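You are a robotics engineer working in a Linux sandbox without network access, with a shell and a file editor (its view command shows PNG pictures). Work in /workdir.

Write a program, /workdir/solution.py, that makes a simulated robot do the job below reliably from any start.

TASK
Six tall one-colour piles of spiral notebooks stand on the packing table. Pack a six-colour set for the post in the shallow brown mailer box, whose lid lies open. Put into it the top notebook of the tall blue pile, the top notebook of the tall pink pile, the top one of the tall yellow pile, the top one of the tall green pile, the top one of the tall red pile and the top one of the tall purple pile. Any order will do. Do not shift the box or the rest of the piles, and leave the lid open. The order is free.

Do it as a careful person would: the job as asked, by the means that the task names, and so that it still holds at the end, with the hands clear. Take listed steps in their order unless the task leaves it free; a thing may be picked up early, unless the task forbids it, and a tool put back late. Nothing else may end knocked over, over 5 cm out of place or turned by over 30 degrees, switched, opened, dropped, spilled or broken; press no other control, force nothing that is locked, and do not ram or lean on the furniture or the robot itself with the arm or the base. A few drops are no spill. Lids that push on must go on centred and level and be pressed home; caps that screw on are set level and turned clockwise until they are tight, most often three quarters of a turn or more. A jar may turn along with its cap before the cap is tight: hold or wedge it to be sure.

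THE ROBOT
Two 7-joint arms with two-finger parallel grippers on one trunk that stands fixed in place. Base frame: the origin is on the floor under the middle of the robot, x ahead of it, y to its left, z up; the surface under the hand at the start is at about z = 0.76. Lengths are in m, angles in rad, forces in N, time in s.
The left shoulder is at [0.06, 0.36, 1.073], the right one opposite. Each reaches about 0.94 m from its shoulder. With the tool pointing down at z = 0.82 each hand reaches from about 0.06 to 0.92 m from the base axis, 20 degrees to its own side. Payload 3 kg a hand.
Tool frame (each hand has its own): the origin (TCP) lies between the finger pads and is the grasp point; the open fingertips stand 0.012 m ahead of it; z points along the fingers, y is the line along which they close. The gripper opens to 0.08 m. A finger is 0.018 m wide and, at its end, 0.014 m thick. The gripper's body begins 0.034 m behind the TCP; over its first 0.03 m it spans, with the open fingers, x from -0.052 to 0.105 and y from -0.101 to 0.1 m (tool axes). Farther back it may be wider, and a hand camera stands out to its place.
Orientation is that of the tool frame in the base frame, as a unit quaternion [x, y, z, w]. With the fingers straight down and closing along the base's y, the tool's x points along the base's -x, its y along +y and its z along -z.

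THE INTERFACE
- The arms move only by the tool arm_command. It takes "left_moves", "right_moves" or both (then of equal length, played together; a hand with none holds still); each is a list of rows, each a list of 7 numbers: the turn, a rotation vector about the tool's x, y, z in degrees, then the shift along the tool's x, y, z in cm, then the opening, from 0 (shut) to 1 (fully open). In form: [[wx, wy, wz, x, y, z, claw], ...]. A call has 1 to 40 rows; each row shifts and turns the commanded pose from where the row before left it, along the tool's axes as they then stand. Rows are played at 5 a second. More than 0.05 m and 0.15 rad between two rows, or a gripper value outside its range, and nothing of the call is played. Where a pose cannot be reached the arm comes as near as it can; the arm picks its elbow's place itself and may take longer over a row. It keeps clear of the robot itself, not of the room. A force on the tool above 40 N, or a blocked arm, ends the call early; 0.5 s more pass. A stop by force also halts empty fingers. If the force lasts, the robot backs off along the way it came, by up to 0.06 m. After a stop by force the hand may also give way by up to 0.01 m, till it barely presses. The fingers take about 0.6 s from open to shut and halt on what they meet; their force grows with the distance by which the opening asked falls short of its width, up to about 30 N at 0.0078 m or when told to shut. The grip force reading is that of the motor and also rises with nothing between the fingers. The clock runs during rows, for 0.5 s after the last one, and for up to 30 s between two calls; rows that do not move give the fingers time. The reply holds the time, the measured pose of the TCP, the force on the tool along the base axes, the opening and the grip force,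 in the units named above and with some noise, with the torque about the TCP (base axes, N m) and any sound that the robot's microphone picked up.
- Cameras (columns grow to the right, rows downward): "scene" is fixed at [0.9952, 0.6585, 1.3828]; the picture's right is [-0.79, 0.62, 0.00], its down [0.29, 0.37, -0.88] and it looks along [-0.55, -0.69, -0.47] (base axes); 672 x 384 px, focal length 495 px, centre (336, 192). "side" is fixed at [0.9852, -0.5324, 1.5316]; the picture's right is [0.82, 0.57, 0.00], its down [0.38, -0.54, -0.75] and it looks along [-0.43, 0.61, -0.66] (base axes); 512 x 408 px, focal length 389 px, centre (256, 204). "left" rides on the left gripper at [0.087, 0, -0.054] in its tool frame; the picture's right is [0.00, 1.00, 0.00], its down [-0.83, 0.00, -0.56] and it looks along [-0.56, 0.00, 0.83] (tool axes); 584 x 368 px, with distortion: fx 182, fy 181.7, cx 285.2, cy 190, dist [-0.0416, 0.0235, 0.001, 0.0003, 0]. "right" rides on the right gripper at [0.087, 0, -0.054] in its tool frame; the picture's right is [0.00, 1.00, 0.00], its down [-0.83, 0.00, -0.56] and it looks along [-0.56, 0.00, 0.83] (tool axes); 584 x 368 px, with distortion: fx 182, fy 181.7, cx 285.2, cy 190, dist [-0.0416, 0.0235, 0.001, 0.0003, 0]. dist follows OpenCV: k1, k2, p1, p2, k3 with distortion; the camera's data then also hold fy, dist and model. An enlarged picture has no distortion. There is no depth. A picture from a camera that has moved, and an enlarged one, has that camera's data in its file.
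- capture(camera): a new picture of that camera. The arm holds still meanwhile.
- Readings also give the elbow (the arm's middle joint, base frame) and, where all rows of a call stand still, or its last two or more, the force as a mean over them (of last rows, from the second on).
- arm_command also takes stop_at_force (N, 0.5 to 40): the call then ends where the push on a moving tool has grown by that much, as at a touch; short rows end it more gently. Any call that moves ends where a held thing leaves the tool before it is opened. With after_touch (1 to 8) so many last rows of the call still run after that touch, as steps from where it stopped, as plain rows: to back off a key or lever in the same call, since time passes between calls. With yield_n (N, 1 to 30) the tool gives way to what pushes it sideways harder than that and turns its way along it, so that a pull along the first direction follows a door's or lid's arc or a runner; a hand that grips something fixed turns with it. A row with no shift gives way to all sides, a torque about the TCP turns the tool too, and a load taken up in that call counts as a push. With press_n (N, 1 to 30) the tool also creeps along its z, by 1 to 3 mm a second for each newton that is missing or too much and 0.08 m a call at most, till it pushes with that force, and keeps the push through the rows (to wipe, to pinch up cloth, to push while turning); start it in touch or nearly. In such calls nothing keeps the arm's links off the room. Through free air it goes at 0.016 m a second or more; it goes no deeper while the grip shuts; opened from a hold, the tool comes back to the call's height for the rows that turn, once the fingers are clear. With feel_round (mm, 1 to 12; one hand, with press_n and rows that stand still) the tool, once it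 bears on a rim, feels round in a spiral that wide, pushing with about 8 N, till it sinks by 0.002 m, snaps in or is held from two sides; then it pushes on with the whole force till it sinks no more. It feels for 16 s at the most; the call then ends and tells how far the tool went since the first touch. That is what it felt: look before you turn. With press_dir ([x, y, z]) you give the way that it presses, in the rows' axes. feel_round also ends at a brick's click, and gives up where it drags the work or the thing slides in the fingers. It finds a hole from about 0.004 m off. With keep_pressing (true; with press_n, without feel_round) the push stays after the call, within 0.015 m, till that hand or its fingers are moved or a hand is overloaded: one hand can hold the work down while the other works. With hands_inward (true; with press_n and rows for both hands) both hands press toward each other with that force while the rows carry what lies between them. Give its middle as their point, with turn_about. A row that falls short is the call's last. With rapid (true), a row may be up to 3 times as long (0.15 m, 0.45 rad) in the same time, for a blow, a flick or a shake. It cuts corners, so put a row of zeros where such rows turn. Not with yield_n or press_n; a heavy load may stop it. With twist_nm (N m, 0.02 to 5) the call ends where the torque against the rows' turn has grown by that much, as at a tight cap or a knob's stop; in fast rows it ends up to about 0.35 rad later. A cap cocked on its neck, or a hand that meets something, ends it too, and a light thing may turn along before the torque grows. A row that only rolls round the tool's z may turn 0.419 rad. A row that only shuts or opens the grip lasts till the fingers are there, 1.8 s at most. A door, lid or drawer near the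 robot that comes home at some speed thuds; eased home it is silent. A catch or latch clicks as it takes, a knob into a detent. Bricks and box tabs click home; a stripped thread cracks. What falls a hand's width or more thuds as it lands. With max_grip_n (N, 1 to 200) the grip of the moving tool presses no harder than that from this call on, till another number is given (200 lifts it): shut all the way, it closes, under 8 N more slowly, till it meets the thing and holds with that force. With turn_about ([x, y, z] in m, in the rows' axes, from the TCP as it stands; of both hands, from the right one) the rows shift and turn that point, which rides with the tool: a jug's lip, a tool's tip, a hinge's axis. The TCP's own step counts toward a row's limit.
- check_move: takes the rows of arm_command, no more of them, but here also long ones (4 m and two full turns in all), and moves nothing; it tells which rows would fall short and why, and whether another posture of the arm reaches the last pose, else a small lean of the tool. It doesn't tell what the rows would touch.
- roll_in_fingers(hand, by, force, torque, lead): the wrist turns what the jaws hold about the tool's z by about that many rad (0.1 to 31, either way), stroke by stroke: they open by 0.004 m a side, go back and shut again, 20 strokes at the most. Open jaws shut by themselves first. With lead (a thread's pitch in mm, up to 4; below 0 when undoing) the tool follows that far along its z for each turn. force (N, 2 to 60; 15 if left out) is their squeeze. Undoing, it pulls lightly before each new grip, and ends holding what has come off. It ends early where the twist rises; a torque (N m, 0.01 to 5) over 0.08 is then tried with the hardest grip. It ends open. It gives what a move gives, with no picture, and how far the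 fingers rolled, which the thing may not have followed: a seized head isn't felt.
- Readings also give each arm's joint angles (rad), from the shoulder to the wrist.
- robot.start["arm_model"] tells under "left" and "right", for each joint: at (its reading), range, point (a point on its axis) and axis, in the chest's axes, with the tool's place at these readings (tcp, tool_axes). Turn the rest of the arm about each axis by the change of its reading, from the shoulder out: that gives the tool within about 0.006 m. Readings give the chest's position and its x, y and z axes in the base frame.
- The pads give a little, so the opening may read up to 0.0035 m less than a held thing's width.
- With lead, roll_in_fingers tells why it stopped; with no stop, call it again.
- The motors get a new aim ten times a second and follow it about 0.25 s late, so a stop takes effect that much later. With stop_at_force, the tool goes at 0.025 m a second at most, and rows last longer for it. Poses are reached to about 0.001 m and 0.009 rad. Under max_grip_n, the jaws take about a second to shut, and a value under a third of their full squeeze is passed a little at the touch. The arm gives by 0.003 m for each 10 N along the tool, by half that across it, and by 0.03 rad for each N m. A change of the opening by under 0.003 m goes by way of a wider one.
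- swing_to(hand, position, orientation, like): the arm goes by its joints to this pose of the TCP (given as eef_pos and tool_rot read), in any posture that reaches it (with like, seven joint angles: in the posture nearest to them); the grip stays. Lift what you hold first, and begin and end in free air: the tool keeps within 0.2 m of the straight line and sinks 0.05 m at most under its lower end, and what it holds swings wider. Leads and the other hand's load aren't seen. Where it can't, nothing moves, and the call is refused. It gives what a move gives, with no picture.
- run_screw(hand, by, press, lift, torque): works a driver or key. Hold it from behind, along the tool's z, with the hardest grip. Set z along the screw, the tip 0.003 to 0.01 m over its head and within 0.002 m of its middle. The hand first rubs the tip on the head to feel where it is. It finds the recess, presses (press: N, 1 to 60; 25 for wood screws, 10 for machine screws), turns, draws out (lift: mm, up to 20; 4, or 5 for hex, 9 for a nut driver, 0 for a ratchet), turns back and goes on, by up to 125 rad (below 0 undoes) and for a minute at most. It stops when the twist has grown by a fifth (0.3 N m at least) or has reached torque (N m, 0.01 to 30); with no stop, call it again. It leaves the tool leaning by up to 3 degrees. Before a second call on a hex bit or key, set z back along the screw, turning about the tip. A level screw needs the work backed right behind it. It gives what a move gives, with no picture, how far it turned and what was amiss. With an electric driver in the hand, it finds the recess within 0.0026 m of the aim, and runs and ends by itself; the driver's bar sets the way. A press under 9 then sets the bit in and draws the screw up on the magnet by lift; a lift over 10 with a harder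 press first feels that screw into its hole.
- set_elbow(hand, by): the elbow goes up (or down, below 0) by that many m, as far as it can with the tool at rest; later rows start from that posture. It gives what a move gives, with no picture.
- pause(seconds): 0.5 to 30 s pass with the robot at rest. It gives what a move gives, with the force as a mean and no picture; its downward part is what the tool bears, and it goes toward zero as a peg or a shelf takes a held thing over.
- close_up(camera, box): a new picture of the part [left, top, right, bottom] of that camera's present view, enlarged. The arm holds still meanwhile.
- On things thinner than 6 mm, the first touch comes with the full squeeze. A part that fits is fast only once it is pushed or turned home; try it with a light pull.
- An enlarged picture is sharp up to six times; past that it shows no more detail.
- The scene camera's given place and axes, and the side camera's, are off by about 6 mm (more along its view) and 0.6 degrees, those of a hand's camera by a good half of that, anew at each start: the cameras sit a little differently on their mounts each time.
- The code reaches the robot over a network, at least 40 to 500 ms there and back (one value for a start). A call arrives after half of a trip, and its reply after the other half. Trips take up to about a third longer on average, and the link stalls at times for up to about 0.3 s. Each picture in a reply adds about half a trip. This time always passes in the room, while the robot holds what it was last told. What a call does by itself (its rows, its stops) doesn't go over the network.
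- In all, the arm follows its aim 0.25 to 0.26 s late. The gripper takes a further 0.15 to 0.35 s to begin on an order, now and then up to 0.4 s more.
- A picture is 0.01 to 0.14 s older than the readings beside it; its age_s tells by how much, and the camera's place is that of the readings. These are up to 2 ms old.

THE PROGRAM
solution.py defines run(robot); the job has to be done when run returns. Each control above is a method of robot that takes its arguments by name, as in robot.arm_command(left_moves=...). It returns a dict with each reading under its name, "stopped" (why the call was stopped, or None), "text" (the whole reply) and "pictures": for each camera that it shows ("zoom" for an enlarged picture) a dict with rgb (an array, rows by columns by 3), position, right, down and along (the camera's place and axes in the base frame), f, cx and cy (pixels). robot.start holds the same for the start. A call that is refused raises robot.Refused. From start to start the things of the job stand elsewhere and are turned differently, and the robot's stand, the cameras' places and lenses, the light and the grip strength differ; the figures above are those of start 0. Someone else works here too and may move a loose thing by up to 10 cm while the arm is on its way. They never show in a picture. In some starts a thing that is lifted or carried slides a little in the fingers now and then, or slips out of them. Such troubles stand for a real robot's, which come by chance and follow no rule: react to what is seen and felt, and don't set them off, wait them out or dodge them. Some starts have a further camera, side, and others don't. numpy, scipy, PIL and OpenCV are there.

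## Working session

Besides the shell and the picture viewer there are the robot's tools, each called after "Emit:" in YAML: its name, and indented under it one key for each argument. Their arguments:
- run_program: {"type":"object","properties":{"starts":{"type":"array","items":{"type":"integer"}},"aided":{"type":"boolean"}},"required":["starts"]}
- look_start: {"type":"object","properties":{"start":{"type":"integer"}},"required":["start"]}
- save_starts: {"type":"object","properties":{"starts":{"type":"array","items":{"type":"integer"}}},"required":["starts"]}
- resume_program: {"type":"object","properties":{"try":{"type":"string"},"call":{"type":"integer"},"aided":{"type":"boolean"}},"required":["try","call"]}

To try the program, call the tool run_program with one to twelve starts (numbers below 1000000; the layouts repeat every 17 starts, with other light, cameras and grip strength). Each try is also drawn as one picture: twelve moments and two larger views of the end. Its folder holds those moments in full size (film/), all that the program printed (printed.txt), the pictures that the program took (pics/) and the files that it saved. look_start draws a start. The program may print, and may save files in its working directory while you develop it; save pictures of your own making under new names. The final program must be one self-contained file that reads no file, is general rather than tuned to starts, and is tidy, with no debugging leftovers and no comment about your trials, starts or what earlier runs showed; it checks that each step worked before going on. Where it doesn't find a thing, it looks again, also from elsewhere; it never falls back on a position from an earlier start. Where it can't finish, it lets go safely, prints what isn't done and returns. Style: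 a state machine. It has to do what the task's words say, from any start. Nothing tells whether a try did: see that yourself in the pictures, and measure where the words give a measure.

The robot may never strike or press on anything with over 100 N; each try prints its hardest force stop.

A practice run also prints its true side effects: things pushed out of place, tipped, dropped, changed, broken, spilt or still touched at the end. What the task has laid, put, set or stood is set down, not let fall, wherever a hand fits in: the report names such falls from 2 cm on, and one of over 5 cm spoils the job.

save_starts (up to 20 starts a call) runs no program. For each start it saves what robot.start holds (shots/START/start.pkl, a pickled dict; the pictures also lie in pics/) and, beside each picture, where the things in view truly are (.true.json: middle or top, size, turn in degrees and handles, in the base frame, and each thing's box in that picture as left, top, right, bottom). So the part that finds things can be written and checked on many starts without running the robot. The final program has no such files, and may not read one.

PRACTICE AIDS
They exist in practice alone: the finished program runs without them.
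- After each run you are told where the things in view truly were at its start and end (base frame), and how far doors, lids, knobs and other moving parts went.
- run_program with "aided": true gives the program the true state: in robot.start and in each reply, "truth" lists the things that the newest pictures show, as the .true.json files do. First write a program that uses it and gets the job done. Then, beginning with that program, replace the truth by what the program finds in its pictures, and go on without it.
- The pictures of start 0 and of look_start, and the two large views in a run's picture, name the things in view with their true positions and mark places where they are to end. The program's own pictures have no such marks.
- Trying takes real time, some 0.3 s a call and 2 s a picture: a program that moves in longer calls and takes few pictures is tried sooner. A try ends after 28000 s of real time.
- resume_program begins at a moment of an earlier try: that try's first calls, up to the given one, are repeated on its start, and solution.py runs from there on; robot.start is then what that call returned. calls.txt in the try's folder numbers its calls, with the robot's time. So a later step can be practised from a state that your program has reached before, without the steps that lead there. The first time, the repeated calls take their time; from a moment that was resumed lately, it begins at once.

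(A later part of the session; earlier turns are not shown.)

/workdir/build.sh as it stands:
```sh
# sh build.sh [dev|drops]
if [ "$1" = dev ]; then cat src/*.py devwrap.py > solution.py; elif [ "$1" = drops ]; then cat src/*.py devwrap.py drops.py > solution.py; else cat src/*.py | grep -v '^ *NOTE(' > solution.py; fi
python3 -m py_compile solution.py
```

Emit:
run_program:
  starts: [1003,20417,35210,48771,100005,263354,377712,451900,590123,684441,777777,912346]

```text
start 1003: the program ran to its end; ended at 547 s after 242 calls; force stops 0; side effects: none; picture: runs/033_start1003/film.png
truly, at the start (base frame, m): spiral notebook middle [0.75, 0.302, 0.94], turned 90.0 degrees; mailer box middle [0.332, 0.135, 0.792], turned 122.0 degrees; spiral notebook middle [0.719, 0.172, 0.924], turned 90.0 degrees; spiral notebook middle [0.714, 0.062, 0.916], turned 90.0 degrees; spiral notebook middle [0.715, -0.275, 0.906], turned 90.0 degrees; spiral notebook middle [0.72, -0.172, 0.906], turned 90.0 degrees; spiral notebook middle [0.715, -0.058, 0.896], turned 90.0 degrees; far ear of the mailer box flap middle [0.459, -0.275, 0.877], turned to 0.0 degrees (shut 95.0, open 0.0); mailer box flap middle [0.548, -0.213, 0.876], turned to 0.0 degrees (shut 100.0, open 0.0); near ear of the mailer box flap middle [0.643, -0.161, 0.877], turned to 0.0 degrees (shut 95.0, open 0.0); notebook cover middle [0.715, -0.27, 0.91], turned to -0.0 degrees (shut 0.0, open 185.0); notebook cover middle [0.75, 0.307, 0.944], turned to -0.0 degrees (shut 0.0, open 185.0); notebook cover middle [0.72, -0.167, 0.91], turned to -0.0 degrees (shut 0.0, open 185.0); mailer box lid middle [0.466, -0.082, 0.849], turned to 170.0 degrees (shut 0.0, open 170.0); notebook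 cover middle [0.741, -0.277, 0.9], turned to -0.0 degrees (shut 0.0, open 185.0); notebook cover middle [0.772, 0.309, 0.935], turned to -0.0 degrees (shut 0.0, open 185.0)
truly, at the end (base frame, m): spiral notebook middle [0.336, 0.082, 0.769], turned -59.0 degrees; mailer box middle [0.331, 0.135, 0.792], turned 122.0 degrees; spiral notebook middle [0.342, 0.075, 0.779], turned -58.0 degrees; spiral notebook middle [0.342, 0.077, 0.79], turned -61.0 degrees; spiral notebook middle [0.28, 0.174, 0.769], turned -58.0 degrees; spiral notebook middle [0.284, 0.165, 0.779], turned -58.0 degrees; spiral notebook middle [0.284, 0.173, 0.789], turned -58.0 degrees
truly, parts that move: far ear of the mailer box flap turns from 95 (shut) to 0 (open) degrees: 0 at the start, -1.4 to 0 on the way, -1.4 at the end; mailer box flap turns from 100 (shut) to 0 (open) degrees: 0 at the start, -6.9 to 0 on the way, -6.9 at the end; near ear of the mailer box flap turns from 95 (shut) to 0 (open) degrees: 0 at the start, -3.2 to 0 on the way, -3.2 at the end; notebook cover turns from 0 (shut) to 185 (open) degrees: -0 at the start, -0 to -0 on the way, -0 at the end; notebook cover turns from 0 (shut) to 185 (open) degrees: -0 at the start, -0 to -0 on the way, -0 at the end; notebook cover turns from 0 (shut) to 185 (open) degrees: -0 at the start, -0 to -0 on the way, -0 at the end; mailer box lid turns from 0 (shut) to 170 (open) degrees: 170 at the start, 170 to 170 on the way, 170 at the end; notebook cover turns from 0 (shut) to 185 (open) degrees: -0 at the start, -0 to -0 on the way, -0 at the end
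All six notebooks are in the box.

start 20417: the program ran to its end; ended at 532 s after 242 calls; force stops 0; side effects: none; picture: runs/033_start20417/film.png
truly, at the start (base frame, m): spiral notebook middle [0.75, 0.302, 0.94], turned 90.0 degrees; mailer box middle [0.332, 0.135, 0.792], turned 122.0 degrees; spiral notebook middle [0.719, 0.172, 0.924], turned 90.0 degrees; spiral notebook middle [0.714, 0.062, 0.916], turned 90.0 degrees; spiral notebook middle [0.715, -0.275, 0.906], turned 90.0 degrees; spiral notebook middle [0.72, -0.172, 0.906], turned 90.0 degrees; spiral notebook middle [0.715, -0.058, 0.896], turned 90.0 degrees; notebook cover middle [0.75, 0.307, 0.944], turned to -0.0 degrees (shut 0.0, open 185.0); notebook cover middle [0.772, 0.309, 0.935], turned to -0.0 degrees (shut 0.0, open 185.0); notebook cover middle [0.72, -0.167, 0.91], turned to -0.0 degrees (shut 0.0, open 185.0); spiral notebook middle [0.773, 0.314, 0.931], turned -96.0 degrees; notebook cover middle [0.77, 0.302, 0.926], turned to -0.0 degrees (shut 0.0, open 185.0); spiral notebook middle [0.769, 0.297, 0.922], turned 83.0 degrees; notebook cover middle [0.719, 0.176, 0.928], turned to -0.0 degrees (shut 0.0, open 185.0); notebook cover middle [0.715, -0.27, 0.91], turned to -0.0 degrees (shut 0.0, open 185.0); stiff spiral notebook middle [0.773, 0.313, 0.913], turned -95.0 degrees
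truly, at the end (base frame, m): spiral notebook middle [0.336, 0.082, 0.769], turned -58.0 degrees; mailer box middle [0.331, 0.134, 0.792], turned 122.0 degrees; spiral notebook middle [0.34, 0.075, 0.779], turned -58.0 degrees; spiral notebook middle [0.34, 0.075, 0.79], turned -58.0 degrees; spiral notebook middle [0.279, 0.173, 0.769], turned -58.0 degrees; spiral notebook middle [0.28, 0.171, 0.78], turned -58.0 degrees; spiral notebook middle [0.278, 0.175, 0.791], turned -59.0 degrees
truly, parts that move: notebook cover turns from 0 (shut) to 185 (open) degrees: -0 at the start, -0 to -0 on the way, -0 at the end; notebook cover turns from 0 (shut) to 185 (open) degrees: -0 at the start, -0 to -0 on the way, -0 at the end; notebook cover turns from 0 (shut) to 185 (open) degrees: -0 at the start, -0 to -0 on the way, -0 at the end; notebook cover turns from 0 (shut) to 185 (open) degrees: -0 at the start, -0 to -0 on the way, -0 at the end; notebook cover turns from 0 (shut) to 185 (open) degrees: -0 at the start, -0 to -0 on the way, -0 at the end; notebook cover turns from 0 (shut) to 185 (open) degrees: -0 at the start, -0 to -0 on the way, -0 at the end; notebook cover turns from 0 (shut) to 185 (open) degrees: -0 at the start, -0 to -0 on the way, -0 at the end; notebook cover turns from 0 (shut) to 185 (open) degrees: -0 at the start, -0 to -0 on the way, -0 at the end
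All six notebooks are in the box.

start 35210: the program ran to its end; ended at 576 s after 240 calls; force stops 0; side effects: none; picture: runs/033_start35210/film.png
truly, at the start (base frame, m): spiral notebook middle [0.85, 0.402, 0.94], turned 90.0 degrees; mailer box middle [0.507, -0.039, 0.792], turned 40.0 degrees; spiral notebook middle [0.819, 0.272, 0.924], turned 90.0 degrees; spiral notebook middle [0.814, 0.162, 0.916], turned 90.0 degrees; spiral notebook middle [0.815, -0.175, 0.906], turned 90.0 degrees; spiral notebook middle [0.82, -0.072, 0.906], turned 90.0 degrees; spiral notebook middle [0.815, 0.042, 0.896], turned 90.0 degrees; notebook cover middle [0.819, 0.276, 0.928], turned to -0.0 degrees (shut 0.0, open 185.0); notebook cover middle [0.815, -0.17, 0.91], turned to -0.0 degrees (shut 0.0, open 185.0); notebook cover middle [0.814, 0.167, 0.919], turned to -0.0 degrees (shut 0.0, open 185.0); notebook cover middle [0.82, -0.067, 0.91], turned to -0.0 degrees (shut 0.0, open 185.0); notebook cover middle [0.844, 0.274, 0.917], turned to -0.0 degrees (shut 0.0, open 185.0); notebook cover middle [0.841, -0.177, 0.9], turned to -0.0 degrees (shut 0.0, open 185.0); spiral notebook middle [0.843, 0.269, 0.913], turned 86.0 degrees; spiral notebook middle [0.842, -0.181, 0.895], turned 100.0 degrees; notebook cover middle [0.844, 0.281, 0.909], turned to -0.0 degrees (shut 0.0, open 185.0)
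truly, at the end (base frame, m): spiral notebook middle [0.453, -0.052, 0.769], turned -140.0 degrees; mailer box middle [0.506, -0.038, 0.792], turned 40.0 degrees; spiral notebook middle [0.448, -0.058, 0.779], turned -140.0 degrees; spiral notebook middle [0.451, -0.058, 0.79], turned -142.0 degrees; spiral notebook middle [0.541, 0.021, 0.769], turned -140.0 degrees; spiral notebook middle [0.535, 0.012, 0.779], turned -141.0 degrees; spiral notebook middle [0.538, 0.019, 0.789], turned -141.0 degrees
truly, parts that move: notebook cover turns from 0 (shut) to 185 (open) degrees: -0 at the start, -0 to -0 on the way, -0 at the end; notebook cover turns from 0 (shut) to 185 (open) degrees: -0 at the start, -0 to -0 on the way, -0 at the end; notebook cover turns from 0 (shut) to 185 (open) degrees: -0 at the start, -0 to -0 on the way, -0 at the end; notebook cover turns from 0 (shut) to 185 (open) degrees: -0 at the start, -0 to -0 on the way, -0 at the end; notebook cover turns from 0 (shut) to 185 (open) degrees: -0 at the start, -0 to -0 on the way, -0 at the end; notebook cover turns from 0 (shut) to 185 (open) degrees: -0 at the start, -0 to -0 on the way, -0 at the end; notebook cover turns from 0 (shut) to 185 (open) degrees: -0 at the start, -0 to -0 on the way, -0 at the end; notebook cover turns from 0 (shut) to 185 (open) degrees: -0 at the start, -0 to -0 on the way, -0 at the end
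All six notebooks are in the box.

start 48771: the program ran to its end; ended at 475 s after 240 calls; force stops 0; side effects: none; picture: runs/033_start48771/film.png
truly, at the start (base frame, m): spiral notebook middle [0.8, 0.302, 0.94], turned 90.0 degrees; mailer box middle [0.399, -0.322, 0.792], turned 55.0 degrees; spiral notebook middle [0.769, 0.172, 0.924], turned 90.0 degrees; spiral notebook middle [0.764, 0.062, 0.916], turned 90.0 degrees; spiral notebook middle [0.765, -0.275, 0.906], turned 90.0 degrees; spiral notebook middle [0.77, -0.172, 0.906], turned 90.0 degrees; spiral notebook middle [0.765, -0.058, 0.896], turned 90.0 degrees; notebook cover middle [0.769, 0.176, 0.928], turned to -0.0 degrees (shut 0.0, open 185.0); notebook cover middle [0.794, 0.174, 0.917], turned to -0.0 degrees (shut 0.0, open 185.0); spiral notebook middle [0.793, 0.169, 0.913], turned 86.0 degrees; notebook cover middle [0.764, 0.067, 0.919], turned to -0.0 degrees (shut 0.0, open 185.0); notebook cover middle [0.794, 0.181, 0.909], turned to -0.0 degrees (shut 0.0, open 185.0); spiral notebook middle [0.794, 0.186, 0.905], turned -94.0 degrees; notebook cover middle [0.8, 0.307, 0.944], turned to -0.0 degrees (shut 0.0, open 185.0); stiff spiral notebook middle [0.793, 0.17, 0.896], turned 88.0 degrees; notebook cover middle [0.785, 0.067, 0.909], turned to -0.0 degrees (shut 0.0, open 185.0)
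truly, at the end (base frame, m): spiral notebook middle [0.45, -0.292, 0.769], turned 55.0 degrees; mailer box middle [0.399, -0.322, 0.792], turned 55.0 degrees; spiral notebook middle [0.449, -0.292, 0.78], turned 54.0 degrees; spiral notebook middle [0.455, -0.284, 0.789], turned 54.0 degrees; spiral notebook middle [0.352, -0.349, 0.769], turned -125.0 degrees; spiral notebook middle [0.35, -0.35, 0.78], turned -126.0 degrees; spiral notebook middle [0.345, -0.356, 0.789], turned -125.0 degrees; near ear of the mailer box flap middle [0.247, -0.724, 0.875], turned to -1.3 degrees (shut 95.0, open 0.0); mailer box flap middle [0.162, -0.656, 0.875], turned to -1.3 degrees (shut 100.0, open 0.0)
truly, parts that move: notebook cover turns from 0 (shut) to 185 (open) degrees: -0 at the start, -0 to -0 on the way, -0 at the end; notebook cover turns from 0 (shut) to 185 (open) degrees: -0 at the start, -0 to -0 on the way, -0 at the end; notebook cover turns from 0 (shut) to 185 (open) degrees: -0 at the start, -0 to -0 on the way, -0 at the end; notebook cover turns from 0 (shut) to 185 (open) degrees: -0 at the start, -0 to -0 on the way, -0 at the end; notebook cover turns from 0 (shut) to 185 (open) degrees: -0 at the start, -0 to -0 on the way, -0 at the end; notebook cover turns from 0 (shut) to 185 (open) degrees: -0 at the start, -0 to -0 on the way, -0 at the end; near ear of the mailer box flap turns from 95 (shut) to 0 (open) degrees: 0 at the start, -1.3 to 0 on the way, -1.3 at the end; mailer box flap turns from 100 (shut) to 0 (open) degrees: 0 at the start, -1.3 to 0 on the way, -1.3 at the end
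All six notebooks are in the box.

start 100005: the program ran to its end; ended at 506 s after 240 calls; force stops 0; side effects: none; picture: runs/033_start100005/film.png
truly, at the start (base frame, m): spiral notebook middle [0.75, 0.302, 0.94], turned 90.0 degrees; mailer box middle [0.377, -0.105, 0.792], turned 110.0 degrees; spiral notebook middle [0.719, 0.172, 0.924], turned 90.0 degrees; spiral notebook middle [0.714, 0.062, 0.916], turned 90.0 degrees; spiral notebook middle [0.715, -0.275, 0.906], turned 90.0 degrees; spiral notebook middle [0.72, -0.172, 0.906], turned 90.0 degrees; spiral notebook middle [0.715, -0.058, 0.896], turned 90.0 degrees; notebook cover middle [0.75, 0.307, 0.944], turned to -0.0 degrees (shut 0.0, open 185.0); notebook cover middle [0.719, 0.176, 0.928], turned to -0.0 degrees (shut 0.0, open 185.0); notebook cover middle [0.772, 0.309, 0.935], turned to -0.0 degrees (shut 0.0, open 185.0); notebook cover middle [0.77, 0.302, 0.926], turned to -0.0 degrees (shut 0.0, open 185.0); spiral notebook middle [0.773, 0.314, 0.931], turned -96.0 degrees; spiral notebook middle [0.769, 0.297, 0.922], turned 83.0 degrees; notebook cover middle [0.744, 0.174, 0.917], turned to -0.0 degrees (shut 0.0, open 185.0); notebook cover middle [0.744, 0.181, 0.909], turned to -0.0 degrees (shut 0.0, open 185.0); spiral notebook middle [0.743, 0.169, 0.913], turned 86.0 degrees
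truly, at the end (base frame, m): spiral notebook middle [0.37, -0.156, 0.769], turned -70.0 degrees; mailer box middle [0.376, -0.105, 0.792], turned 111.0 degrees; spiral notebook middle [0.372, -0.164, 0.779], turned -69.0 degrees; spiral notebook middle [0.371, -0.159, 0.789], turned -69.0 degrees; spiral notebook middle [0.333, -0.053, 0.769], turned -70.0 degrees; spiral notebook middle [0.332, -0.055, 0.78], turned -70.0 degrees; spiral notebook middle [0.334, -0.062, 0.789], turned -70.0 degrees
truly, parts that move: notebook cover turns from 0 (shut) to 185 (open) degrees: -0 at the start, -0 to -0 on the way, -0 at the end; notebook cover turns from 0 (shut) to 185 (open) degrees: -0 at the start, -0 to -0 on the way, -0 at the end; notebook cover turns from 0 (shut) to 185 (open) degrees: -0 at the start, -0 to -0 on the way, -0 at the end; notebook cover turns from 0 (shut) to 185 (open) degrees: -0 at the start, -0 to -0 on the way, -0 at the end; notebook cover turns from 0 (shut) to 185 (open) degrees: -0 at the start, -0 to -0 on the way, -0 at the end; notebook cover turns from 0 (shut) to 185 (open) degrees: -0 at the start, -0 to -0 on the way, -0 at the end; notebook cover turns from 0 (shut) to 185 (open) degrees: -0 at the start, -0 to -0 on the way, -0 at the end; notebook cover turns from 0 (shut) to 185 (open) degrees: -0 at the start, -0 to -0 on the way, -0 at the end
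All six notebooks are in the box.

start 263354: the program ran to its end; ended at 490 s after 341 calls; force stops 0; side effects: none; picture: runs/033_start263354/film.png
truly, at the start (base frame, m): spiral notebook middle [0.8, 0.252, 0.94], turned 90.0 degrees; mailer box middle [0.472, -0.32, 0.792], turned 35.0 degrees; spiral notebook middle [0.769, 0.122, 0.924], turned 90.0 degrees; spiral notebook middle [0.764, 0.012, 0.916], turned 90.0 degrees; spiral notebook middle [0.765, -0.325, 0.906], turned 90.0 degrees; spiral notebook middle [0.77, -0.222, 0.906], turned 90.0 degrees; spiral notebook middle [0.765, -0.108, 0.896], turned 90.0 degrees; notebook cover middle [0.765, -0.32, 0.91], turned to -0.0 degrees (shut 0.0, open 185.0); notebook cover middle [0.77, -0.217, 0.91], turned to -0.0 degrees (shut 0.0, open 185.0); wrapped exercise book pack middle [0.423, 0.775, 0.786], turned -110.0 degrees; exercise book middle [0.42, 0.73, 0.764], turned 90.0 degrees; notebook cover middle [0.791, -0.327, 0.9], turned to -0.0 degrees (shut 0.0, open 185.0); notebook cover middle [0.794, -0.214, 0.9], turned to -0.0 degrees (shut 0.0, open 185.0); spiral notebook middle [0.792, -0.331, 0.895], turned 100.0 degrees; notebook cover middle [0.791, -0.318, 0.891], turned to -0.0 degrees (shut 0.0, open 185.0); spiral notebook middle [0.794, -0.219, 0.896], turned 95.0 degrees
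truly, at the end (base frame, m): spiral notebook middle [0.526, -0.311, 0.769], turned 36.0 degrees; mailer box middle [0.472, -0.32, 0.792], turned 35.0 degrees; spiral notebook middle [0.532, -0.307, 0.779], turned 35.0 degrees; spiral notebook middle [0.778, 0.012, 0.916], turned 88.0 degrees; spiral notebook middle [0.42, -0.329, 0.769], turned -145.0 degrees; spiral notebook middle [0.413, -0.333, 0.779], turned -145.0 degrees; spiral notebook middle [0.412, -0.334, 0.79], turned -145.0 degrees; near ear of the mailer box flap middle [0.196, -0.65, 0.875], turned to -1.0 degrees (shut 95.0, open 0.0)
truly, parts that move: notebook cover turns from 0 (shut) to 185 (open) degrees: -0 at the start, -0 to -0 on the way, -0 at the end; notebook cover turns from 0 (shut) to 185 (open) degrees: -0 at the start, -0 to -0 on the way, -0 at the end; notebook cover turns from 0 (shut) to 185 (open) degrees: -0 at the start, -0 to -0 on the way, -0 at the end; notebook cover turns from 0 (shut) to 185 (open) degrees: -0 at the start, -0 to -0 on the way, -0 at the end; notebook cover turns from 0 (shut) to 185 (open) degrees: -0 at the start, -0 to -0 on the way, -0 at the end; near ear of the mailer box flap turns from 95 (shut) to 0 (open) degrees: -0 at the start, -1 to -0 on the way, -1 at the end; notebook cover turns from 0 (shut) to 185 (open) degrees: -0 at the start, -0 to -0 on the way, -0 at the end; notebook cover turns from 0 (shut) to 185 (open) degrees: -0 at the start, -0 to -0 on the way, -0 at the end
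carry: the left arm cannot get there
carry: the left arm cannot get there
carry: the left arm cannot get there
carry: the left arm cannot get there
carry: the left arm cannot get there
carry: the left arm cannot get there
carry: the left arm cannot get there
carry: the left arm cannot get there
carry: the left arm cannot get there
carry: the left arm cannot get there
unhook: the notebook was left where it lay
Not in the box: green

start 377712: the program ran to its end; ended at 562 s after 240 calls; force stops 0; side effects: none; picture: runs/033_start377712/film.png
truly, at the start (base frame, m): spiral notebook middle [0.75, 0.302, 0.94], turned 90.0 degrees; mailer box middle [0.478, 0.081, 0.792], turned -71.0 degrees; spiral notebook middle [0.719, 0.172, 0.924], turned 90.0 degrees; spiral notebook middle [0.714, 0.062, 0.916], turned 90.0 degrees; spiral notebook middle [0.715, -0.275, 0.906], turned 90.0 degrees; spiral notebook middle [0.72, -0.172, 0.906], turned 90.0 degrees; spiral notebook middle [0.715, -0.058, 0.896], turned 90.0 degrees; notebook cover middle [0.719, 0.176, 0.928], turned to -0.0 degrees (shut 0.0, open 185.0); notebook cover middle [0.75, 0.307, 0.944], turned to -0.0 degrees (shut 0.0, open 185.0); notebook cover middle [0.72, -0.167, 0.91], turned to -0.0 degrees (shut 0.0, open 185.0); notebook cover middle [0.744, 0.174, 0.917], turned to -0.0 degrees (shut 0.0, open 185.0); spiral notebook middle [0.743, 0.169, 0.913], turned 86.0 degrees; notebook cover middle [0.744, 0.181, 0.909], turned to -0.0 degrees (shut 0.0, open 185.0); notebook cover middle [0.772, 0.309, 0.935], turned to -0.0 degrees (shut 0.0, open 185.0); spiral notebook middle [0.744, 0.186, 0.905], turned -94.0 degrees; notebook cover middle [0.715,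 -0.27, 0.91], turned to -0.0 degrees (shut 0.0, open 185.0)
truly, at the end (base frame, m): spiral notebook middle [0.521, 0.03, 0.769], turned 109.0 degrees; mailer box middle [0.478, 0.081, 0.792], turned -71.0 degrees; spiral notebook middle [0.519, 0.038, 0.779], turned 109.0 degrees; spiral notebook middle [0.512, 0.038, 0.789], turned 108.0 degrees; spiral notebook middle [0.481, 0.138, 0.769], turned 109.0 degrees; spiral notebook middle [0.481, 0.146, 0.779], turned 109.0 degrees; spiral notebook middle [0.482, 0.14, 0.789], turned 109.0 degrees
truly, parts that move: notebook cover turns from 0 (shut) to 185 (open) degrees: -0 at the start, -0 to -0 on the way, -0 at the end; notebook cover turns from 0 (shut) to 185 (open) degrees: -0 at the start, -0 to -0 on the way, -0 at the end; notebook cover turns from 0 (shut) to 185 (open) degrees: -0 at the start, -0 to -0 on the way, -0 at the end; notebook cover turns from 0 (shut) to 185 (open) degrees: -0 at the start, -0 to -0 on the way, -0 at the end; notebook cover turns from 0 (shut) to 185 (open) degrees: -0 at the start, -0 to -0 on the way, -0 at the end; notebook cover turns from 0 (shut) to 185 (open) degrees: -0 at the start, -0 to -0 on the way, -0 at the end; notebook cover turns from 0 (shut) to 185 (open) degrees: -0 at the start, -0 to -0 on the way, -0 at the end; notebook cover turns from 0 (shut) to 185 (open) degrees: -0 at the start, -0 to -0 on the way, -0 at the end
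All six notebooks are in the box.

start 451900: the program ran to its end; ended at 538 s after 240 calls; force stops 0; side effects: none; picture: runs/033_start451900/film.png
truly, at the start (base frame, m): spiral notebook middle [0.75, 0.302, 0.94], turned 90.0 degrees; mailer box middle [0.478, 0.081, 0.792], turned -71.0 degrees; spiral notebook middle [0.719, 0.172, 0.924], turned 90.0 degrees; spiral notebook middle [0.714, 0.062, 0.916], turned 90.0 degrees; spiral notebook middle [0.715, -0.275, 0.906], turned 90.0 degrees; spiral notebook middle [0.72, -0.172, 0.906], turned 90.0 degrees; spiral notebook middle [0.715, -0.058, 0.896], turned 90.0 degrees; notebook cover middle [0.719, 0.176, 0.928], turned to -0.0 degrees (shut 0.0, open 185.0); notebook cover middle [0.744, 0.174, 0.917], turned to -0.0 degrees (shut 0.0, open 185.0); notebook cover middle [0.75, 0.307, 0.944], turned to -0.0 degrees (shut 0.0, open 185.0); spiral notebook middle [0.743, 0.169, 0.913], turned 86.0 degrees; notebook cover middle [0.714, 0.067, 0.919], turned to -0.0 degrees (shut 0.0, open 185.0); notebook cover middle [0.744, 0.181, 0.909], turned to -0.0 degrees (shut 0.0, open 185.0); spiral notebook middle [0.744, 0.186, 0.905], turned -94.0 degrees; stiff spiral notebook middle [0.743, 0.17, 0.896], turned 88.0 degrees; notebook cover middle [0.772, 0.309, 0.935], turned to -0.0 degrees (shut 0.0, open 185.0)
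truly, at the end (base frame, m): spiral notebook middle [0.52, 0.031, 0.769], turned 109.0 degrees; mailer box middle [0.478, 0.081, 0.792], turned -71.0 degrees; spiral notebook middle [0.519, 0.038, 0.779], turned 109.0 degrees; spiral notebook middle [0.52, 0.032, 0.789], turned 109.0 degrees; spiral notebook middle [0.482, 0.14, 0.769], turned 109.0 degrees; spiral notebook middle [0.48, 0.148, 0.779], turned 109.0 degrees; spiral notebook middle [0.482, 0.143, 0.789], turned 109.0 degrees
truly, parts that move: notebook cover turns from 0 (shut) to 185 (open) degrees: -0 at the start, -0 to -0 on the way, -0 at the end; notebook cover turns from 0 (shut) to 185 (open) degrees: -0 at the start, -0 to -0 on the way, -0 at the end; notebook cover turns from 0 (shut) to 185 (open) degrees: -0 at the start, -0 to -0 on the way, -0 at the end; notebook cover turns from 0 (shut) to 185 (open) degrees: -0 at the start, -0 to -0 on the way, -0 at the end; notebook cover turns from 0 (shut) to 185 (open) degrees: -0 at the start, -0 to -0 on the way, -0 at the end; notebook cover turns from 0 (shut) to 185 (open) degrees: -0 at the start, -0 to -0 on the way, -0 at the end; mailer box lid turns from 0 (shut) to 170 (open) degrees: 170 at the start, 170 to 170 on the way, 170 at the end; notebook cover turns from 0 (shut) to 185 (open) degrees: -0 at the start, -0 to -0 on the way, -0 at the end
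All six notebooks are in the box.

start 590123: the program ran to its end; ended at 513 s after 240 calls; force stops 0; side effects: none; picture: runs/033_start590123/film.png
truly, at the start (base frame, m): spiral notebook middle [0.75, 0.302, 0.94], turned 90.0 degrees; mailer box middle [0.469, -0.205, 0.792], turned -67.0 degrees; spiral notebook middle [0.719, 0.172, 0.924], turned 90.0 degrees; spiral notebook middle [0.714, 0.062, 0.916], turned 90.0 degrees; spiral notebook middle [0.715, -0.275, 0.906], turned 90.0 degrees; spiral notebook middle [0.72, -0.172, 0.906], turned 90.0 degrees; spiral notebook middle [0.715, -0.058, 0.896], turned 90.0 degrees; notebook cover middle [0.719, 0.176, 0.928], turned to -0.0 degrees (shut 0.0, open 185.0); notebook cover middle [0.744, 0.174, 0.917], turned to -0.0 degrees (shut 0.0, open 185.0); spiral notebook middle [0.743, 0.169, 0.913], turned 86.0 degrees; notebook cover middle [0.75, 0.307, 0.944], turned to -0.0 degrees (shut 0.0, open 185.0); notebook cover middle [0.744, 0.181, 0.909], turned to -0.0 degrees (shut 0.0, open 185.0); notebook cover middle [0.714, 0.067, 0.919], turned to -0.0 degrees (shut 0.0, open 185.0); spiral notebook middle [0.744, 0.186, 0.905], turned -94.0 degrees; notebook cover middle [0.715, -0.27, 0.91], turned to -0.0 degrees (shut 0.0, open 185.0); stiff spiral notebook middle [0.743, 0.17, 0.896], turned 88.0 degrees
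truly, at the end (base frame, m): spiral notebook middle [0.472, -0.151, 0.769], turned 113.0 degrees; mailer box middle [0.469, -0.205, 0.792], turned -67.0 degrees; spiral notebook middle [0.469, -0.144, 0.779], turned 113.0 degrees; spiral notebook middle [0.469, -0.147, 0.79], turned 111.0 degrees; spiral notebook middle [0.515, -0.25, 0.769], turned 113.0 degrees; spiral notebook middle [0.512, -0.243, 0.779], turned 113.0 degrees; spiral notebook middle [0.513, -0.249, 0.789], turned 113.0 degrees
truly, parts that move: notebook cover turns from 0 (shut) to 185 (open) degrees: -0 at the start, -0 to -0 on the way, -0 at the end; notebook cover turns from 0 (shut) to 185 (open) degrees: -0 at the start, -0 to -0 on the way, -0 at the end; notebook cover turns from 0 (shut) to 185 (open) degrees: -0 at the start, -0 to -0 on the way, -0 at the end; notebook cover turns from 0 (shut) to 185 (open) degrees: -0 at the start, -0 to -0 on the way, -0 at the end; notebook cover turns from 0 (shut) to 185 (open) degrees: -0 at the start, -0 to -0 on the way, -0 at the end; notebook cover turns from 0 (shut) to 185 (open) degrees: -0 at the start, -0 to -0 on the way, -0 at the end; notebook cover turns from 0 (shut) to 185 (open) degrees: -0 at the start, -0 to -0 on the way, -0 at the end; far ear of the mailer box flap turns from 95 (shut) to 0 (open) degrees: 0 at the start, 0 to 0 on the way, 0 at the end
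All six notebooks are in the box.

start 684441: the program ran to its end; ended at 558 s after 240 calls; force stops 0; side effects: none; picture: runs/033_start684441/film.png
truly, at the start (base frame, m): spiral notebook middle [0.8, 0.352, 0.94], turned 90.0 degrees; mailer box middle [0.504, 0.083, 0.792], turned -75.0 degrees; spiral notebook middle [0.769, 0.222, 0.924], turned 90.0 degrees; spiral notebook middle [0.764, 0.112, 0.916], turned 90.0 degrees; spiral notebook middle [0.765, -0.225, 0.906], turned 90.0 degrees; spiral notebook middle [0.77, -0.122, 0.906], turned 90.0 degrees; spiral notebook middle [0.765, -0.008, 0.896], turned 90.0 degrees; notebook cover middle [0.765, -0.22, 0.91], turned to -0.0 degrees (shut 0.0, open 185.0); notebook cover middle [0.77, -0.117, 0.91], turned to -0.0 degrees (shut 0.0, open 185.0); notebook cover middle [0.791, -0.227, 0.9], turned to -0.0 degrees (shut 0.0, open 185.0); spiral notebook middle [0.792, -0.231, 0.895], turned 100.0 degrees; notebook cover middle [0.791, -0.218, 0.891], turned to -0.0 degrees (shut 0.0, open 185.0); notebook cover middle [0.794, -0.114, 0.9], turned to -0.0 degrees (shut 0.0, open 185.0); spiral notebook middle [0.79, -0.213, 0.887], turned -78.0 degrees; spiral notebook middle [0.794, -0.119, 0.896], turned 95.0 degrees; notebook cover middle [0.791, -0.108, 0.891], turned to -0.0 degrees (shut 0.0, open 185.0)
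truly, at the end (base frame, m): spiral notebook middle [0.539, 0.028, 0.769], turned 103.0 degrees; mailer box middle [0.504, 0.083, 0.792], turned -75.0 degrees; spiral notebook middle [0.541, 0.036, 0.779], turned 103.0 degrees; spiral notebook middle [0.542, 0.03, 0.789], turned 103.0 degrees; spiral notebook middle [0.514, 0.138, 0.769], turned 104.0 degrees; spiral notebook middle [0.513, 0.146, 0.779], turned 105.0 degrees; spiral notebook middle [0.514, 0.141, 0.789], turned 105.0 degrees
truly, parts that move: notebook cover turns from 0 (shut) to 185 (open) degrees: -0 at the start, -0 to -0 on the way, -0 at the end; notebook cover turns from 0 (shut) to 185 (open) degrees: -0 at the start, -0 to -0 on the way, -0 at the end; notebook cover turns from 0 (shut) to 185 (open) degrees: -0 at the start, -0 to -0 on the way, -0 at the end; notebook cover turns from 0 (shut) to 185 (open) degrees: -0 at the start, -0 to -0 on the way, -0 at the end; notebook cover turns from 0 (shut) to 185 (open) degrees: -0 at the start, -0 to -0 on the way, -0 at the end; notebook cover turns from 0 (shut) to 185 (open) degrees: -0 at the start, -0 to -0 on the way, -0 at the end; mailer box lid turns from 0 (shut) to 170 (open) degrees: 170 at the start, 170 to 170 on the way, 170 at the end; mailer box flap turns from 100 (shut) to 0 (open) degrees: 0 at the start, 0 to 0 on the way, 0 at the end
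All six notebooks are in the box.

start 777777: the program ran to its end; ended at 591 s after 240 calls; force stops 0; side effects: none; picture: runs/033_start777777/film.png
truly, at the start (base frame, m): spiral notebook middle [0.75, 0.352, 0.94], turned 90.0 degrees; mailer box middle [0.333, -0.061, 0.792], turned -91.0 degrees; spiral notebook middle [0.719, 0.222, 0.924], turned 90.0 degrees; spiral notebook middle [0.714, 0.112, 0.916], turned 90.0 degrees; spiral notebook middle [0.715, -0.225, 0.906], turned 90.0 degrees; spiral notebook middle [0.72, -0.122, 0.906], turned 90.0 degrees; spiral notebook middle [0.715, -0.008, 0.896], turned 90.0 degrees; notebook cover middle [0.715, -0.22, 0.91], turned to -0.0 degrees (shut 0.0, open 185.0); notebook cover middle [0.72, -0.117, 0.91], turned to -0.0 degrees (shut 0.0, open 185.0); notebook cover middle [0.719, 0.227, 0.928], turned to -0.0 degrees (shut 0.0, open 185.0); far ear of the mailer box flap middle [0.45, 0.352, 0.877], turned to 0.0 degrees (shut 95.0, open 0.0); notebook cover middle [0.741, -0.227, 0.9], turned to -0.0 degrees (shut 0.0, open 185.0); notebook cover middle [0.744, -0.114, 0.9], turned to -0.0 degrees (shut 0.0, open 185.0); spiral notebook middle [0.744, -0.118, 0.896], turned 95.0 degrees; notebook cover middle [0.714, 0.117, 0.919], turned to -0.0 degrees (shut 0.0, open 185.0); spiral notebook middle [0.742, -0.231, 0.895], turned 100.0 degrees
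truly, at the end (base frame, m): spiral notebook middle [0.308, -0.111, 0.769], turned -92.0 degrees; mailer box middle [0.332, -0.061, 0.792], turned -91.0 degrees; spiral notebook middle [0.307, -0.11, 0.78], turned -91.0 degrees; spiral notebook middle [0.307, -0.118, 0.789], turned -92.0 degrees; spiral notebook middle [0.31, 0.0, 0.769], turned -91.0 degrees; spiral notebook middle [0.309, -0.008, 0.779], turned -91.0 degrees; spiral notebook middle [0.31, -0.002, 0.789], turned -91.0 degrees
truly, parts that move: notebook cover turns from 0 (shut) to 185 (open) degrees: -0 at the start, -0 to -0 on the way, -0 at the end; notebook cover turns from 0 (shut) to 185 (open) degrees: -0 at the start, -0 to -0 on the way, -0 at the end; notebook cover turns from 0 (shut) to 185 (open) degrees: -0 at the start, -0 to -0 on the way, -0 at the end; far ear of the mailer box flap turns from 95 (shut) to 0 (open) degrees: 0 at the start, -1.6 to 0 on the way, -1.6 at the end; notebook cover turns from 0 (shut) to 185 (open) degrees: -0 at the start, -0 to -0 on the way, -0 at the end; notebook cover turns from 0 (shut) to 185 (open) degrees: -0 at the start, -0 to -0 on the way, -0 at the end; notebook cover turns from 0 (shut) to 185 (open) degrees: -0 at the start, -0 to -0 on the way, -0 at the end; mailer box lid turns from 0 (shut) to 170 (open) degrees: 170 at the start, 170 to 170 on the way, 170 at the end
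All six notebooks are in the box.

start 912346: the program ran to its end; ended at 508 s after 240 calls; force stops 0; side effects: none; picture: runs/033_start912346/film.png
truly, at the start (base frame, m): spiral notebook middle [0.8, 0.252, 0.94], turned 90.0 degrees; mailer box middle [0.472, -0.32, 0.792], turned 36.0 degrees; spiral notebook middle [0.769, 0.122, 0.924], turned 90.0 degrees; spiral notebook middle [0.764, 0.012, 0.916], turned 90.0 degrees; spiral notebook middle [0.765, -0.325, 0.906], turned 90.0 degrees; spiral notebook middle [0.77, -0.222, 0.906], turned 90.0 degrees; spiral notebook middle [0.765, -0.108, 0.896], turned 90.0 degrees; notebook cover middle [0.769, 0.127, 0.928], turned to -0.0 degrees (shut 0.0, open 185.0); notebook cover middle [0.8, 0.257, 0.944], turned to -0.0 degrees (shut 0.0, open 185.0); notebook cover middle [0.794, 0.124, 0.917], turned to -0.0 degrees (shut 0.0, open 185.0); spiral notebook middle [0.793, 0.119, 0.913], turned 86.0 degrees; notebook cover middle [0.764, 0.017, 0.919], turned to -0.0 degrees (shut 0.0, open 185.0); notebook cover middle [0.793, 0.131, 0.909], turned to -0.0 degrees (shut 0.0, open 185.0); spiral notebook middle [0.794, 0.136, 0.905], turned -94.0 degrees; notebook cover middle [0.822, 0.259, 0.935], turned to -0.0 degrees (shut 0.0, open 185.0); stiff spiral notebook middle [0.793, 0.12, 0.896], turned 88.0 degrees
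truly, at the end (base frame, m): spiral notebook middle [0.526, -0.312, 0.769], turned 35.0 degrees; mailer box middle [0.473, -0.321, 0.792], turned 35.0 degrees; spiral notebook middle [0.527, -0.312, 0.78], turned 35.0 degrees; spiral notebook middle [0.537, -0.305, 0.789], turned 35.0 degrees; spiral notebook middle [0.419, -0.33, 0.769], turned -145.0 degrees; spiral notebook middle [0.413, -0.334, 0.779], turned -145.0 degrees; spiral notebook middle [0.416, -0.333, 0.79], turned -147.0 degrees; near ear of the mailer box flap middle [0.196, -0.649, 0.875], turned to -1.3 degrees (shut 95.0, open 0.0)
truly, parts that move: notebook cover turns from 0 (shut) to 185 (open) degrees: -0 at the start, -0 to -0 on the way, -0 at the end; notebook cover turns from 0 (shut) to 185 (open) degrees: -0 at the start, -0 to -0 on the way, -0 at the end; notebook cover turns from 0 (shut) to 185 (open) degrees: -0 at the start, -0 to -0 on the way, -0 at the end; notebook cover turns from 0 (shut) to 185 (open) degrees: -0 at the start, -0 to -0 on the way, -0 at the end; notebook cover turns from 0 (shut) to 185 (open) degrees: -0 at the start, -0 to -0 on the way, -0 at the end; notebook cover turns from 0 (shut) to 185 (open) degrees: -0 at the start, -0 to -0 on the way, -0 at the end; near ear of the mailer box flap turns from 95 (shut) to 0 (open) degrees: -0 at the start, -1.3 to -0 on the way, -1.3 at the end; notebook cover turns from 0 (shut) to 185 (open) degrees: -0 at the start, -0 to -0 on the way, -0 at the end
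All six notebooks are in the box.
```

```bash
cd /workdir && awk '{$1="";print}' runs/033_start263354/calls.txt | cut -c1-100 | awk '{k=$3" "$4" "$5; if(k==p){n++}else{if(p)printf "%s:%s x%d; ",t,p,n; p=k;n=1;t=$1}}' | cut -c1400-3200; sh build.sh dev
```

```text
1.1:swing_to   x1; 182.7:arm_command   x1; 183.8:pause   x1; 183.8:close_up   x1; 185.5:arm_command   x1; 186.6:pause   x1; 186.6:close_up   x1; 190.1:arm_command   x5; 201.5:swing_to   x1; 202.6:pause   x1; 202.7:capture   x1; 206.0:arm_command   x3; 214.3:pause   x1; 214.4:capture   x1; 216.0:arm_command   x7; 232.8:pause   x1; 232.9:capture   x1; 235.1:arm_command   x1; 243.7:swing_to   x1; 245.3:arm_command   x1; 246.4:pause   x1; 246.5:close_up   x1; 248.1:arm_command   x1; 249.2:pause   x1; 249.3:close_up   x1; 252.5:arm_command   x5; 279.0:swing_to   x1; 287.0:arm_command   x6; 306.0:swing_to   x2; 311.8:arm_command   x1; 312.9:pause   x1; 313.0:close_up   x1; 314.6:arm_command   x1; 315.7:pause   x1; 315.8:close_up   x1; 318.8:arm_command   x5; 331.3:swing_to   x1; 332.4:pause   x1; 332.5:capture   x1; 335.3:arm_command   x3; 343.8:pause   x1; 343.9:capture   x1; 345.2:arm_command   x7; 362.4:pause   x1; 362.5:capture   x1; 364.3:arm_command   x1; 368.8:swing_to   x1; 370.3:arm_command   x1; 371.4:pause   x1; 371.5:close_up   x1; 373.2:arm_command   x1; 374.2:pause   x1; 374.3:close_up   x1; 377.8:arm_command   x5; 393.1:swing_to   x1; 394.2:pause   x1; 394.3:capture   x1; 397.6:arm_command   x3; 406.2:pause   x1; 406.2:capture   x1; 407.7:arm_command   x7; 424.8:pause   x1; 424.9:capture   x1; 426.9:arm_command   x1; 431.5:swing_to   x1; 433.1:arm_command   x1; 434.2:pause   x1; 434.3:close_up   x1; 435.9:arm_command   x1; 437.0:pause   x1; 437.1:close_up   x1; 440.3:arm_command   x5; 454.3:swing_to   x1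; 455.4:pause   x1; 455.5:capture   x1; 458.7:arm_command   x3; 466.0:pause   x1; 466.1:capture   x1; 467.4:arm_command   x7; 484.4:pause   x1; 484.5:capture   x1; 486.5:arm_command   x1; 
```

View /workdir/runs/033_start263354/film.png

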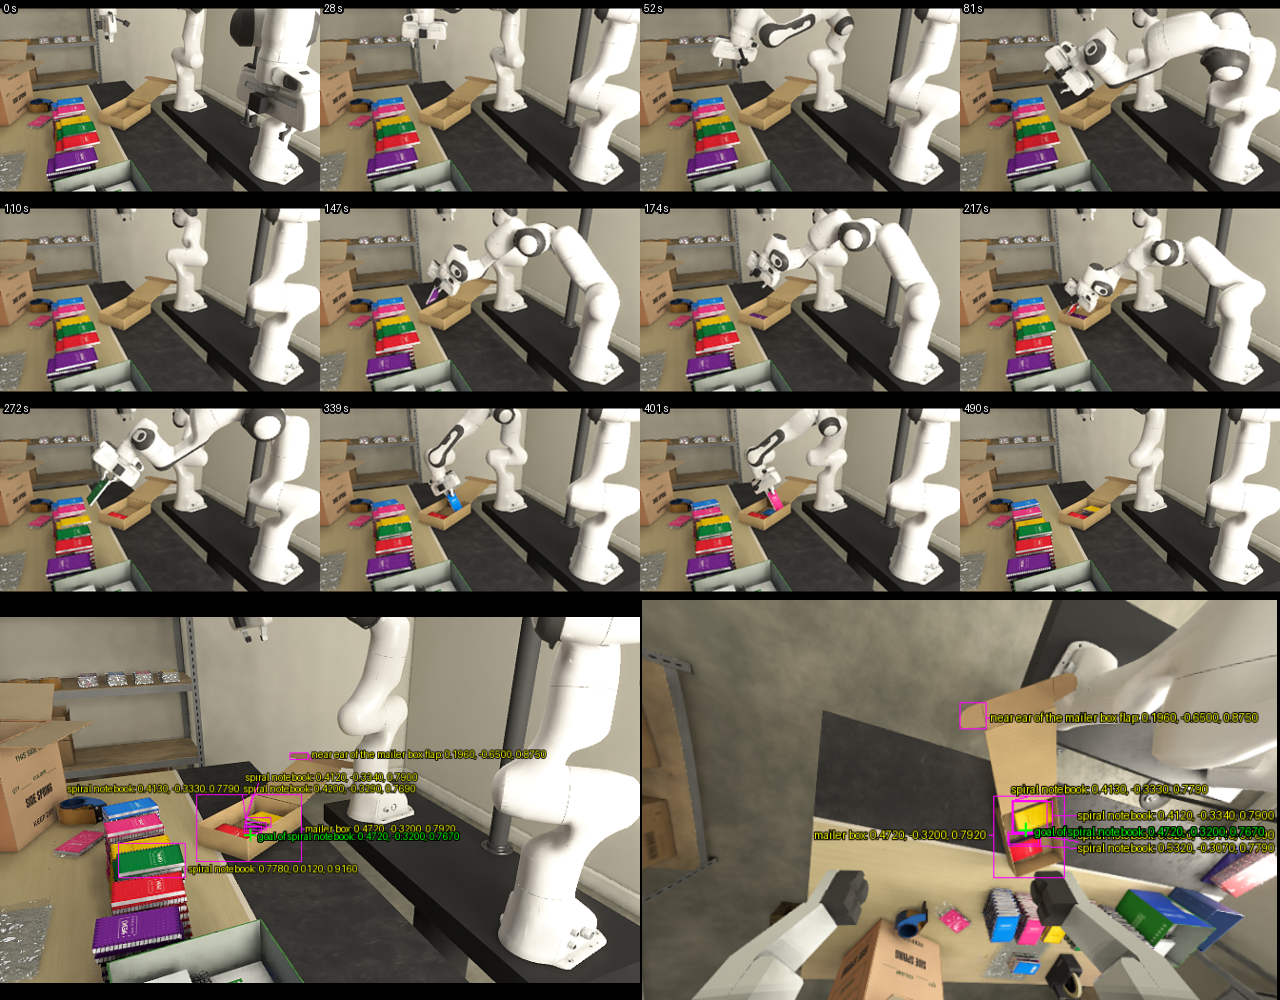

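Emit:
run_program:
  starts: [263354]
  aided: true

```text
start 263354: the program ran to its end; ended at 495 s after 351 calls; force stops 0; side effects: none; picture: runs/034_start263354/film.png
truly, at the start (base frame, m): spiral notebook middle [0.8, 0.252, 0.94], turned 90.0 degrees; mailer box middle [0.472, -0.32, 0.792], turned 35.0 degrees; spiral notebook middle [0.769, 0.122, 0.924], turned 90.0 degrees; spiral notebook middle [0.764, 0.012, 0.916], turned 90.0 degrees; spiral notebook middle [0.765, -0.325, 0.906], turned 90.0 degrees; spiral notebook middle [0.77, -0.222, 0.906], turned 90.0 degrees; spiral notebook middle [0.765, -0.108, 0.896], turned 90.0 degrees; notebook cover middle [0.765, -0.32, 0.91], turned to -0.0 degrees (shut 0.0, open 185.0); notebook cover middle [0.77, -0.217, 0.91], turned to -0.0 degrees (shut 0.0, open 185.0); wrapped exercise book pack middle [0.423, 0.775, 0.786], turned -110.0 degrees; exercise book middle [0.42, 0.73, 0.764], turned 90.0 degrees; notebook cover middle [0.791, -0.327, 0.9], turned to -0.0 degrees (shut 0.0, open 185.0); notebook cover middle [0.794, -0.214, 0.9], turned to -0.0 degrees (shut 0.0, open 185.0); spiral notebook middle [0.792, -0.331, 0.895], turned 100.0 degrees; notebook cover middle [0.791, -0.318, 0.891], turned to -0.0 degrees (shut 0.0, open 185.0); spiral notebook middle [0.794, -0.219, 0.896], turned 95.0 degrees
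truly, at the end (base frame, m): spiral notebook middle [0.526, -0.31, 0.769], turned 35.0 degrees; mailer box middle [0.472, -0.32, 0.792], turned 35.0 degrees; spiral notebook middle [0.533, -0.306, 0.779], turned 35.0 degrees; spiral notebook middle [0.779, 0.013, 0.916], turned 88.0 degrees; spiral notebook middle [0.418, -0.33, 0.769], turned -145.0 degrees; spiral notebook middle [0.411, -0.334, 0.779], turned -145.0 degrees; spiral notebook middle [0.414, -0.333, 0.79], turned -146.0 degrees; near ear of the mailer box flap middle [0.196, -0.65, 0.875], turned to -1.1 degrees (shut 95.0, open 0.0)
truly, parts that move: notebook cover turns from 0 (shut) to 185 (open) degrees: -0 at the start, -0 to -0 on the way, -0 at the end; notebook cover turns from 0 (shut) to 185 (open) degrees: -0 at the start, -0 to -0 on the way, -0 at the end; notebook cover turns from 0 (shut) to 185 (open) degrees: -0 at the start, -0 to -0 on the way, -0 at the end; notebook cover turns from 0 (shut) to 185 (open) degrees: -0 at the start, -0 to -0 on the way, -0 at the end; notebook cover turns from 0 (shut) to 185 (open) degrees: -0 at the start, -0 to -0 on the way, -0 at the end; near ear of the mailer box flap turns from 95 (shut) to 0 (open) degrees: -0 at the start, -1.1 to -0 on the way, -1.1 at the end; notebook cover turns from 0 (shut) to 185 (open) degrees: -0 at the start, -0 to -0 on the way, -0 at the end; notebook cover turns from 0 (shut) to 185 (open) degrees: -0 at the start, -0 to -0 on the way, -0 at the end
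```

```bash
cd /workdir && grep -E 'refused|taken|lay|swing|allot|adopt' runs/034_start263354/printed.txt | cut -c1-200 | head -26
```

```text
#  75 swing left room 0.026 turn 1.8 
# 108 allot  [99.0, 5.186, 99.0, 6.018] [3.362, 3.137, 2.72, 3.405] [[1, -1], [-1, 1]]
# 108 adopt left [8.708, 8.688]
# 136 lay left [1, -1] 90.0 -1
# 136 swing left room 0.030 turn 2.4 held
# 175 adopt left [7.643, 6.352]
# 198 lay left [1, -1] 90.0 -1
# 234 adopt left [7.524, 6.5]
# 261 lay left [1, -1] 90.0 -1
# 261 swing left room 0.077 turn 5.2 held
# refused swing_to it found no way there; nothing moved dev 0.037 sink 0.014 q0 [-0.5  0.3  1.2  2.  -1.1  0.7 -3.4] q [ 1.   0.4  0.1  1.6 -0.2  0.6  1.9]
# refused swing_to it found no way there; nothing moved dev 0.178 sink 0.000 q0 [-0.5  0.3  1.2  2.  -1.1  0.7 -3.4] q [-1.4 -0.6  2.4  1.6  0.5  0.6  1.4]
# refused swing_to it found no way there; nothing moved dev 0.178 sink 0.000 q0 [-0.5  0.3  1.2  2.  -1.1  0.7 -3.4] q [-1.4 -0.6  2.4  1.6  0.5  0.6  1.4]
# refused swing_to it found no way there; nothing moved dev 0.033 sink 0.004 q0 [-0.5  0.3  1.2  2.  -1.1  0.7 -3.4] q [ 0.8  0.5  0.3  1.6 -0.4  0.6  2. ]
# refused swing_to it found no way there; nothing moved dev 0.033 sink 0.001 q0 [-0.5  0.3  1.2  2.  -1.1  0.7 -3.4] q [ 0.7  0.5  0.4  1.6 -0.5  0.6  2. ]
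# refused swing_to it found no way there; nothing moved dev 0.033 sink 0.000 q0 [-0.5  0.3  1.2  2.  -1.1  0.7 -3.4] q [ 0.7  0.5  0.5  1.6 -0.5  0.6  2. ]
# refused swing_to it found no way there; nothing moved dev 0.033 sink 0.000 q0 [-0.5  0.3  1.2  2.  -1.1  0.7 -3.4] q [ 0.6  0.5  0.5  1.6 -0.5  0.6  2. ]
# refused swing_to it found no way there; nothing moved dev 0.048 sink 0.032 q0 [-0.5  0.3  1.2  2.  -1.1  0.7 -3.4] q [ 1.2  0.4 -0.1  1.6 -0.1  0.6  1.8]
# refused swing_to it found no way there; nothing moved dev 0.046 sink 0.029 q0 [-0.5  0.3  1.2  2.  -1.1  0.7 -3.4] q [ 1.1  0.4 -0.1  1.6 -0.1  0.6  1.8]
# refused swing_to it found no way there; nothing moved dev 0.060 sink 0.047 q0 [-0.5  0.3  1.2  2.  -1.1  0.7 -3.4] q [ 1.3  0.5 -0.3  1.6  0.1  0.6  1.7]
# refused swing_to it found no way there; nothing moved dev 0.058 sink 0.044 q0 [-0.5  0.3  1.2  2.  -1.1  0.7 -3.4] q [ 1.3  0.5 -0.3  1.6  0.1  0.6  1.7]
# refused swing_to it found no way there; nothing moved dev 0.055 sink 0.040 q0 [-0.5  0.3  1.2  2.  -1.1  0.7 -3.4] q [ 1.3  0.5 -0.2  1.6  0.   0.6  1.7]
# 261 lay left [1, -1] 90.0 -1
# 261 swing left room 0.077 turn 5.2 held
# refused swing_to it found no way there; nothing moved dev 0.037 sink 0.014 q0 [-0.5  0.3  1.2  2.  -1.1  0.7 -3.4] q [ 1.   0.4  0.1  1.6 -0.2  0.6  1.9]
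# refused swing_to it found no way there; nothing moved dev 0.178 sink 0.000 q0 [-0.5  0.3  1.2  2.  -1.1  0.7 -3.4] q [-1.4 -0.6  2.4  1.6  0.5  0.6  1.4]
```

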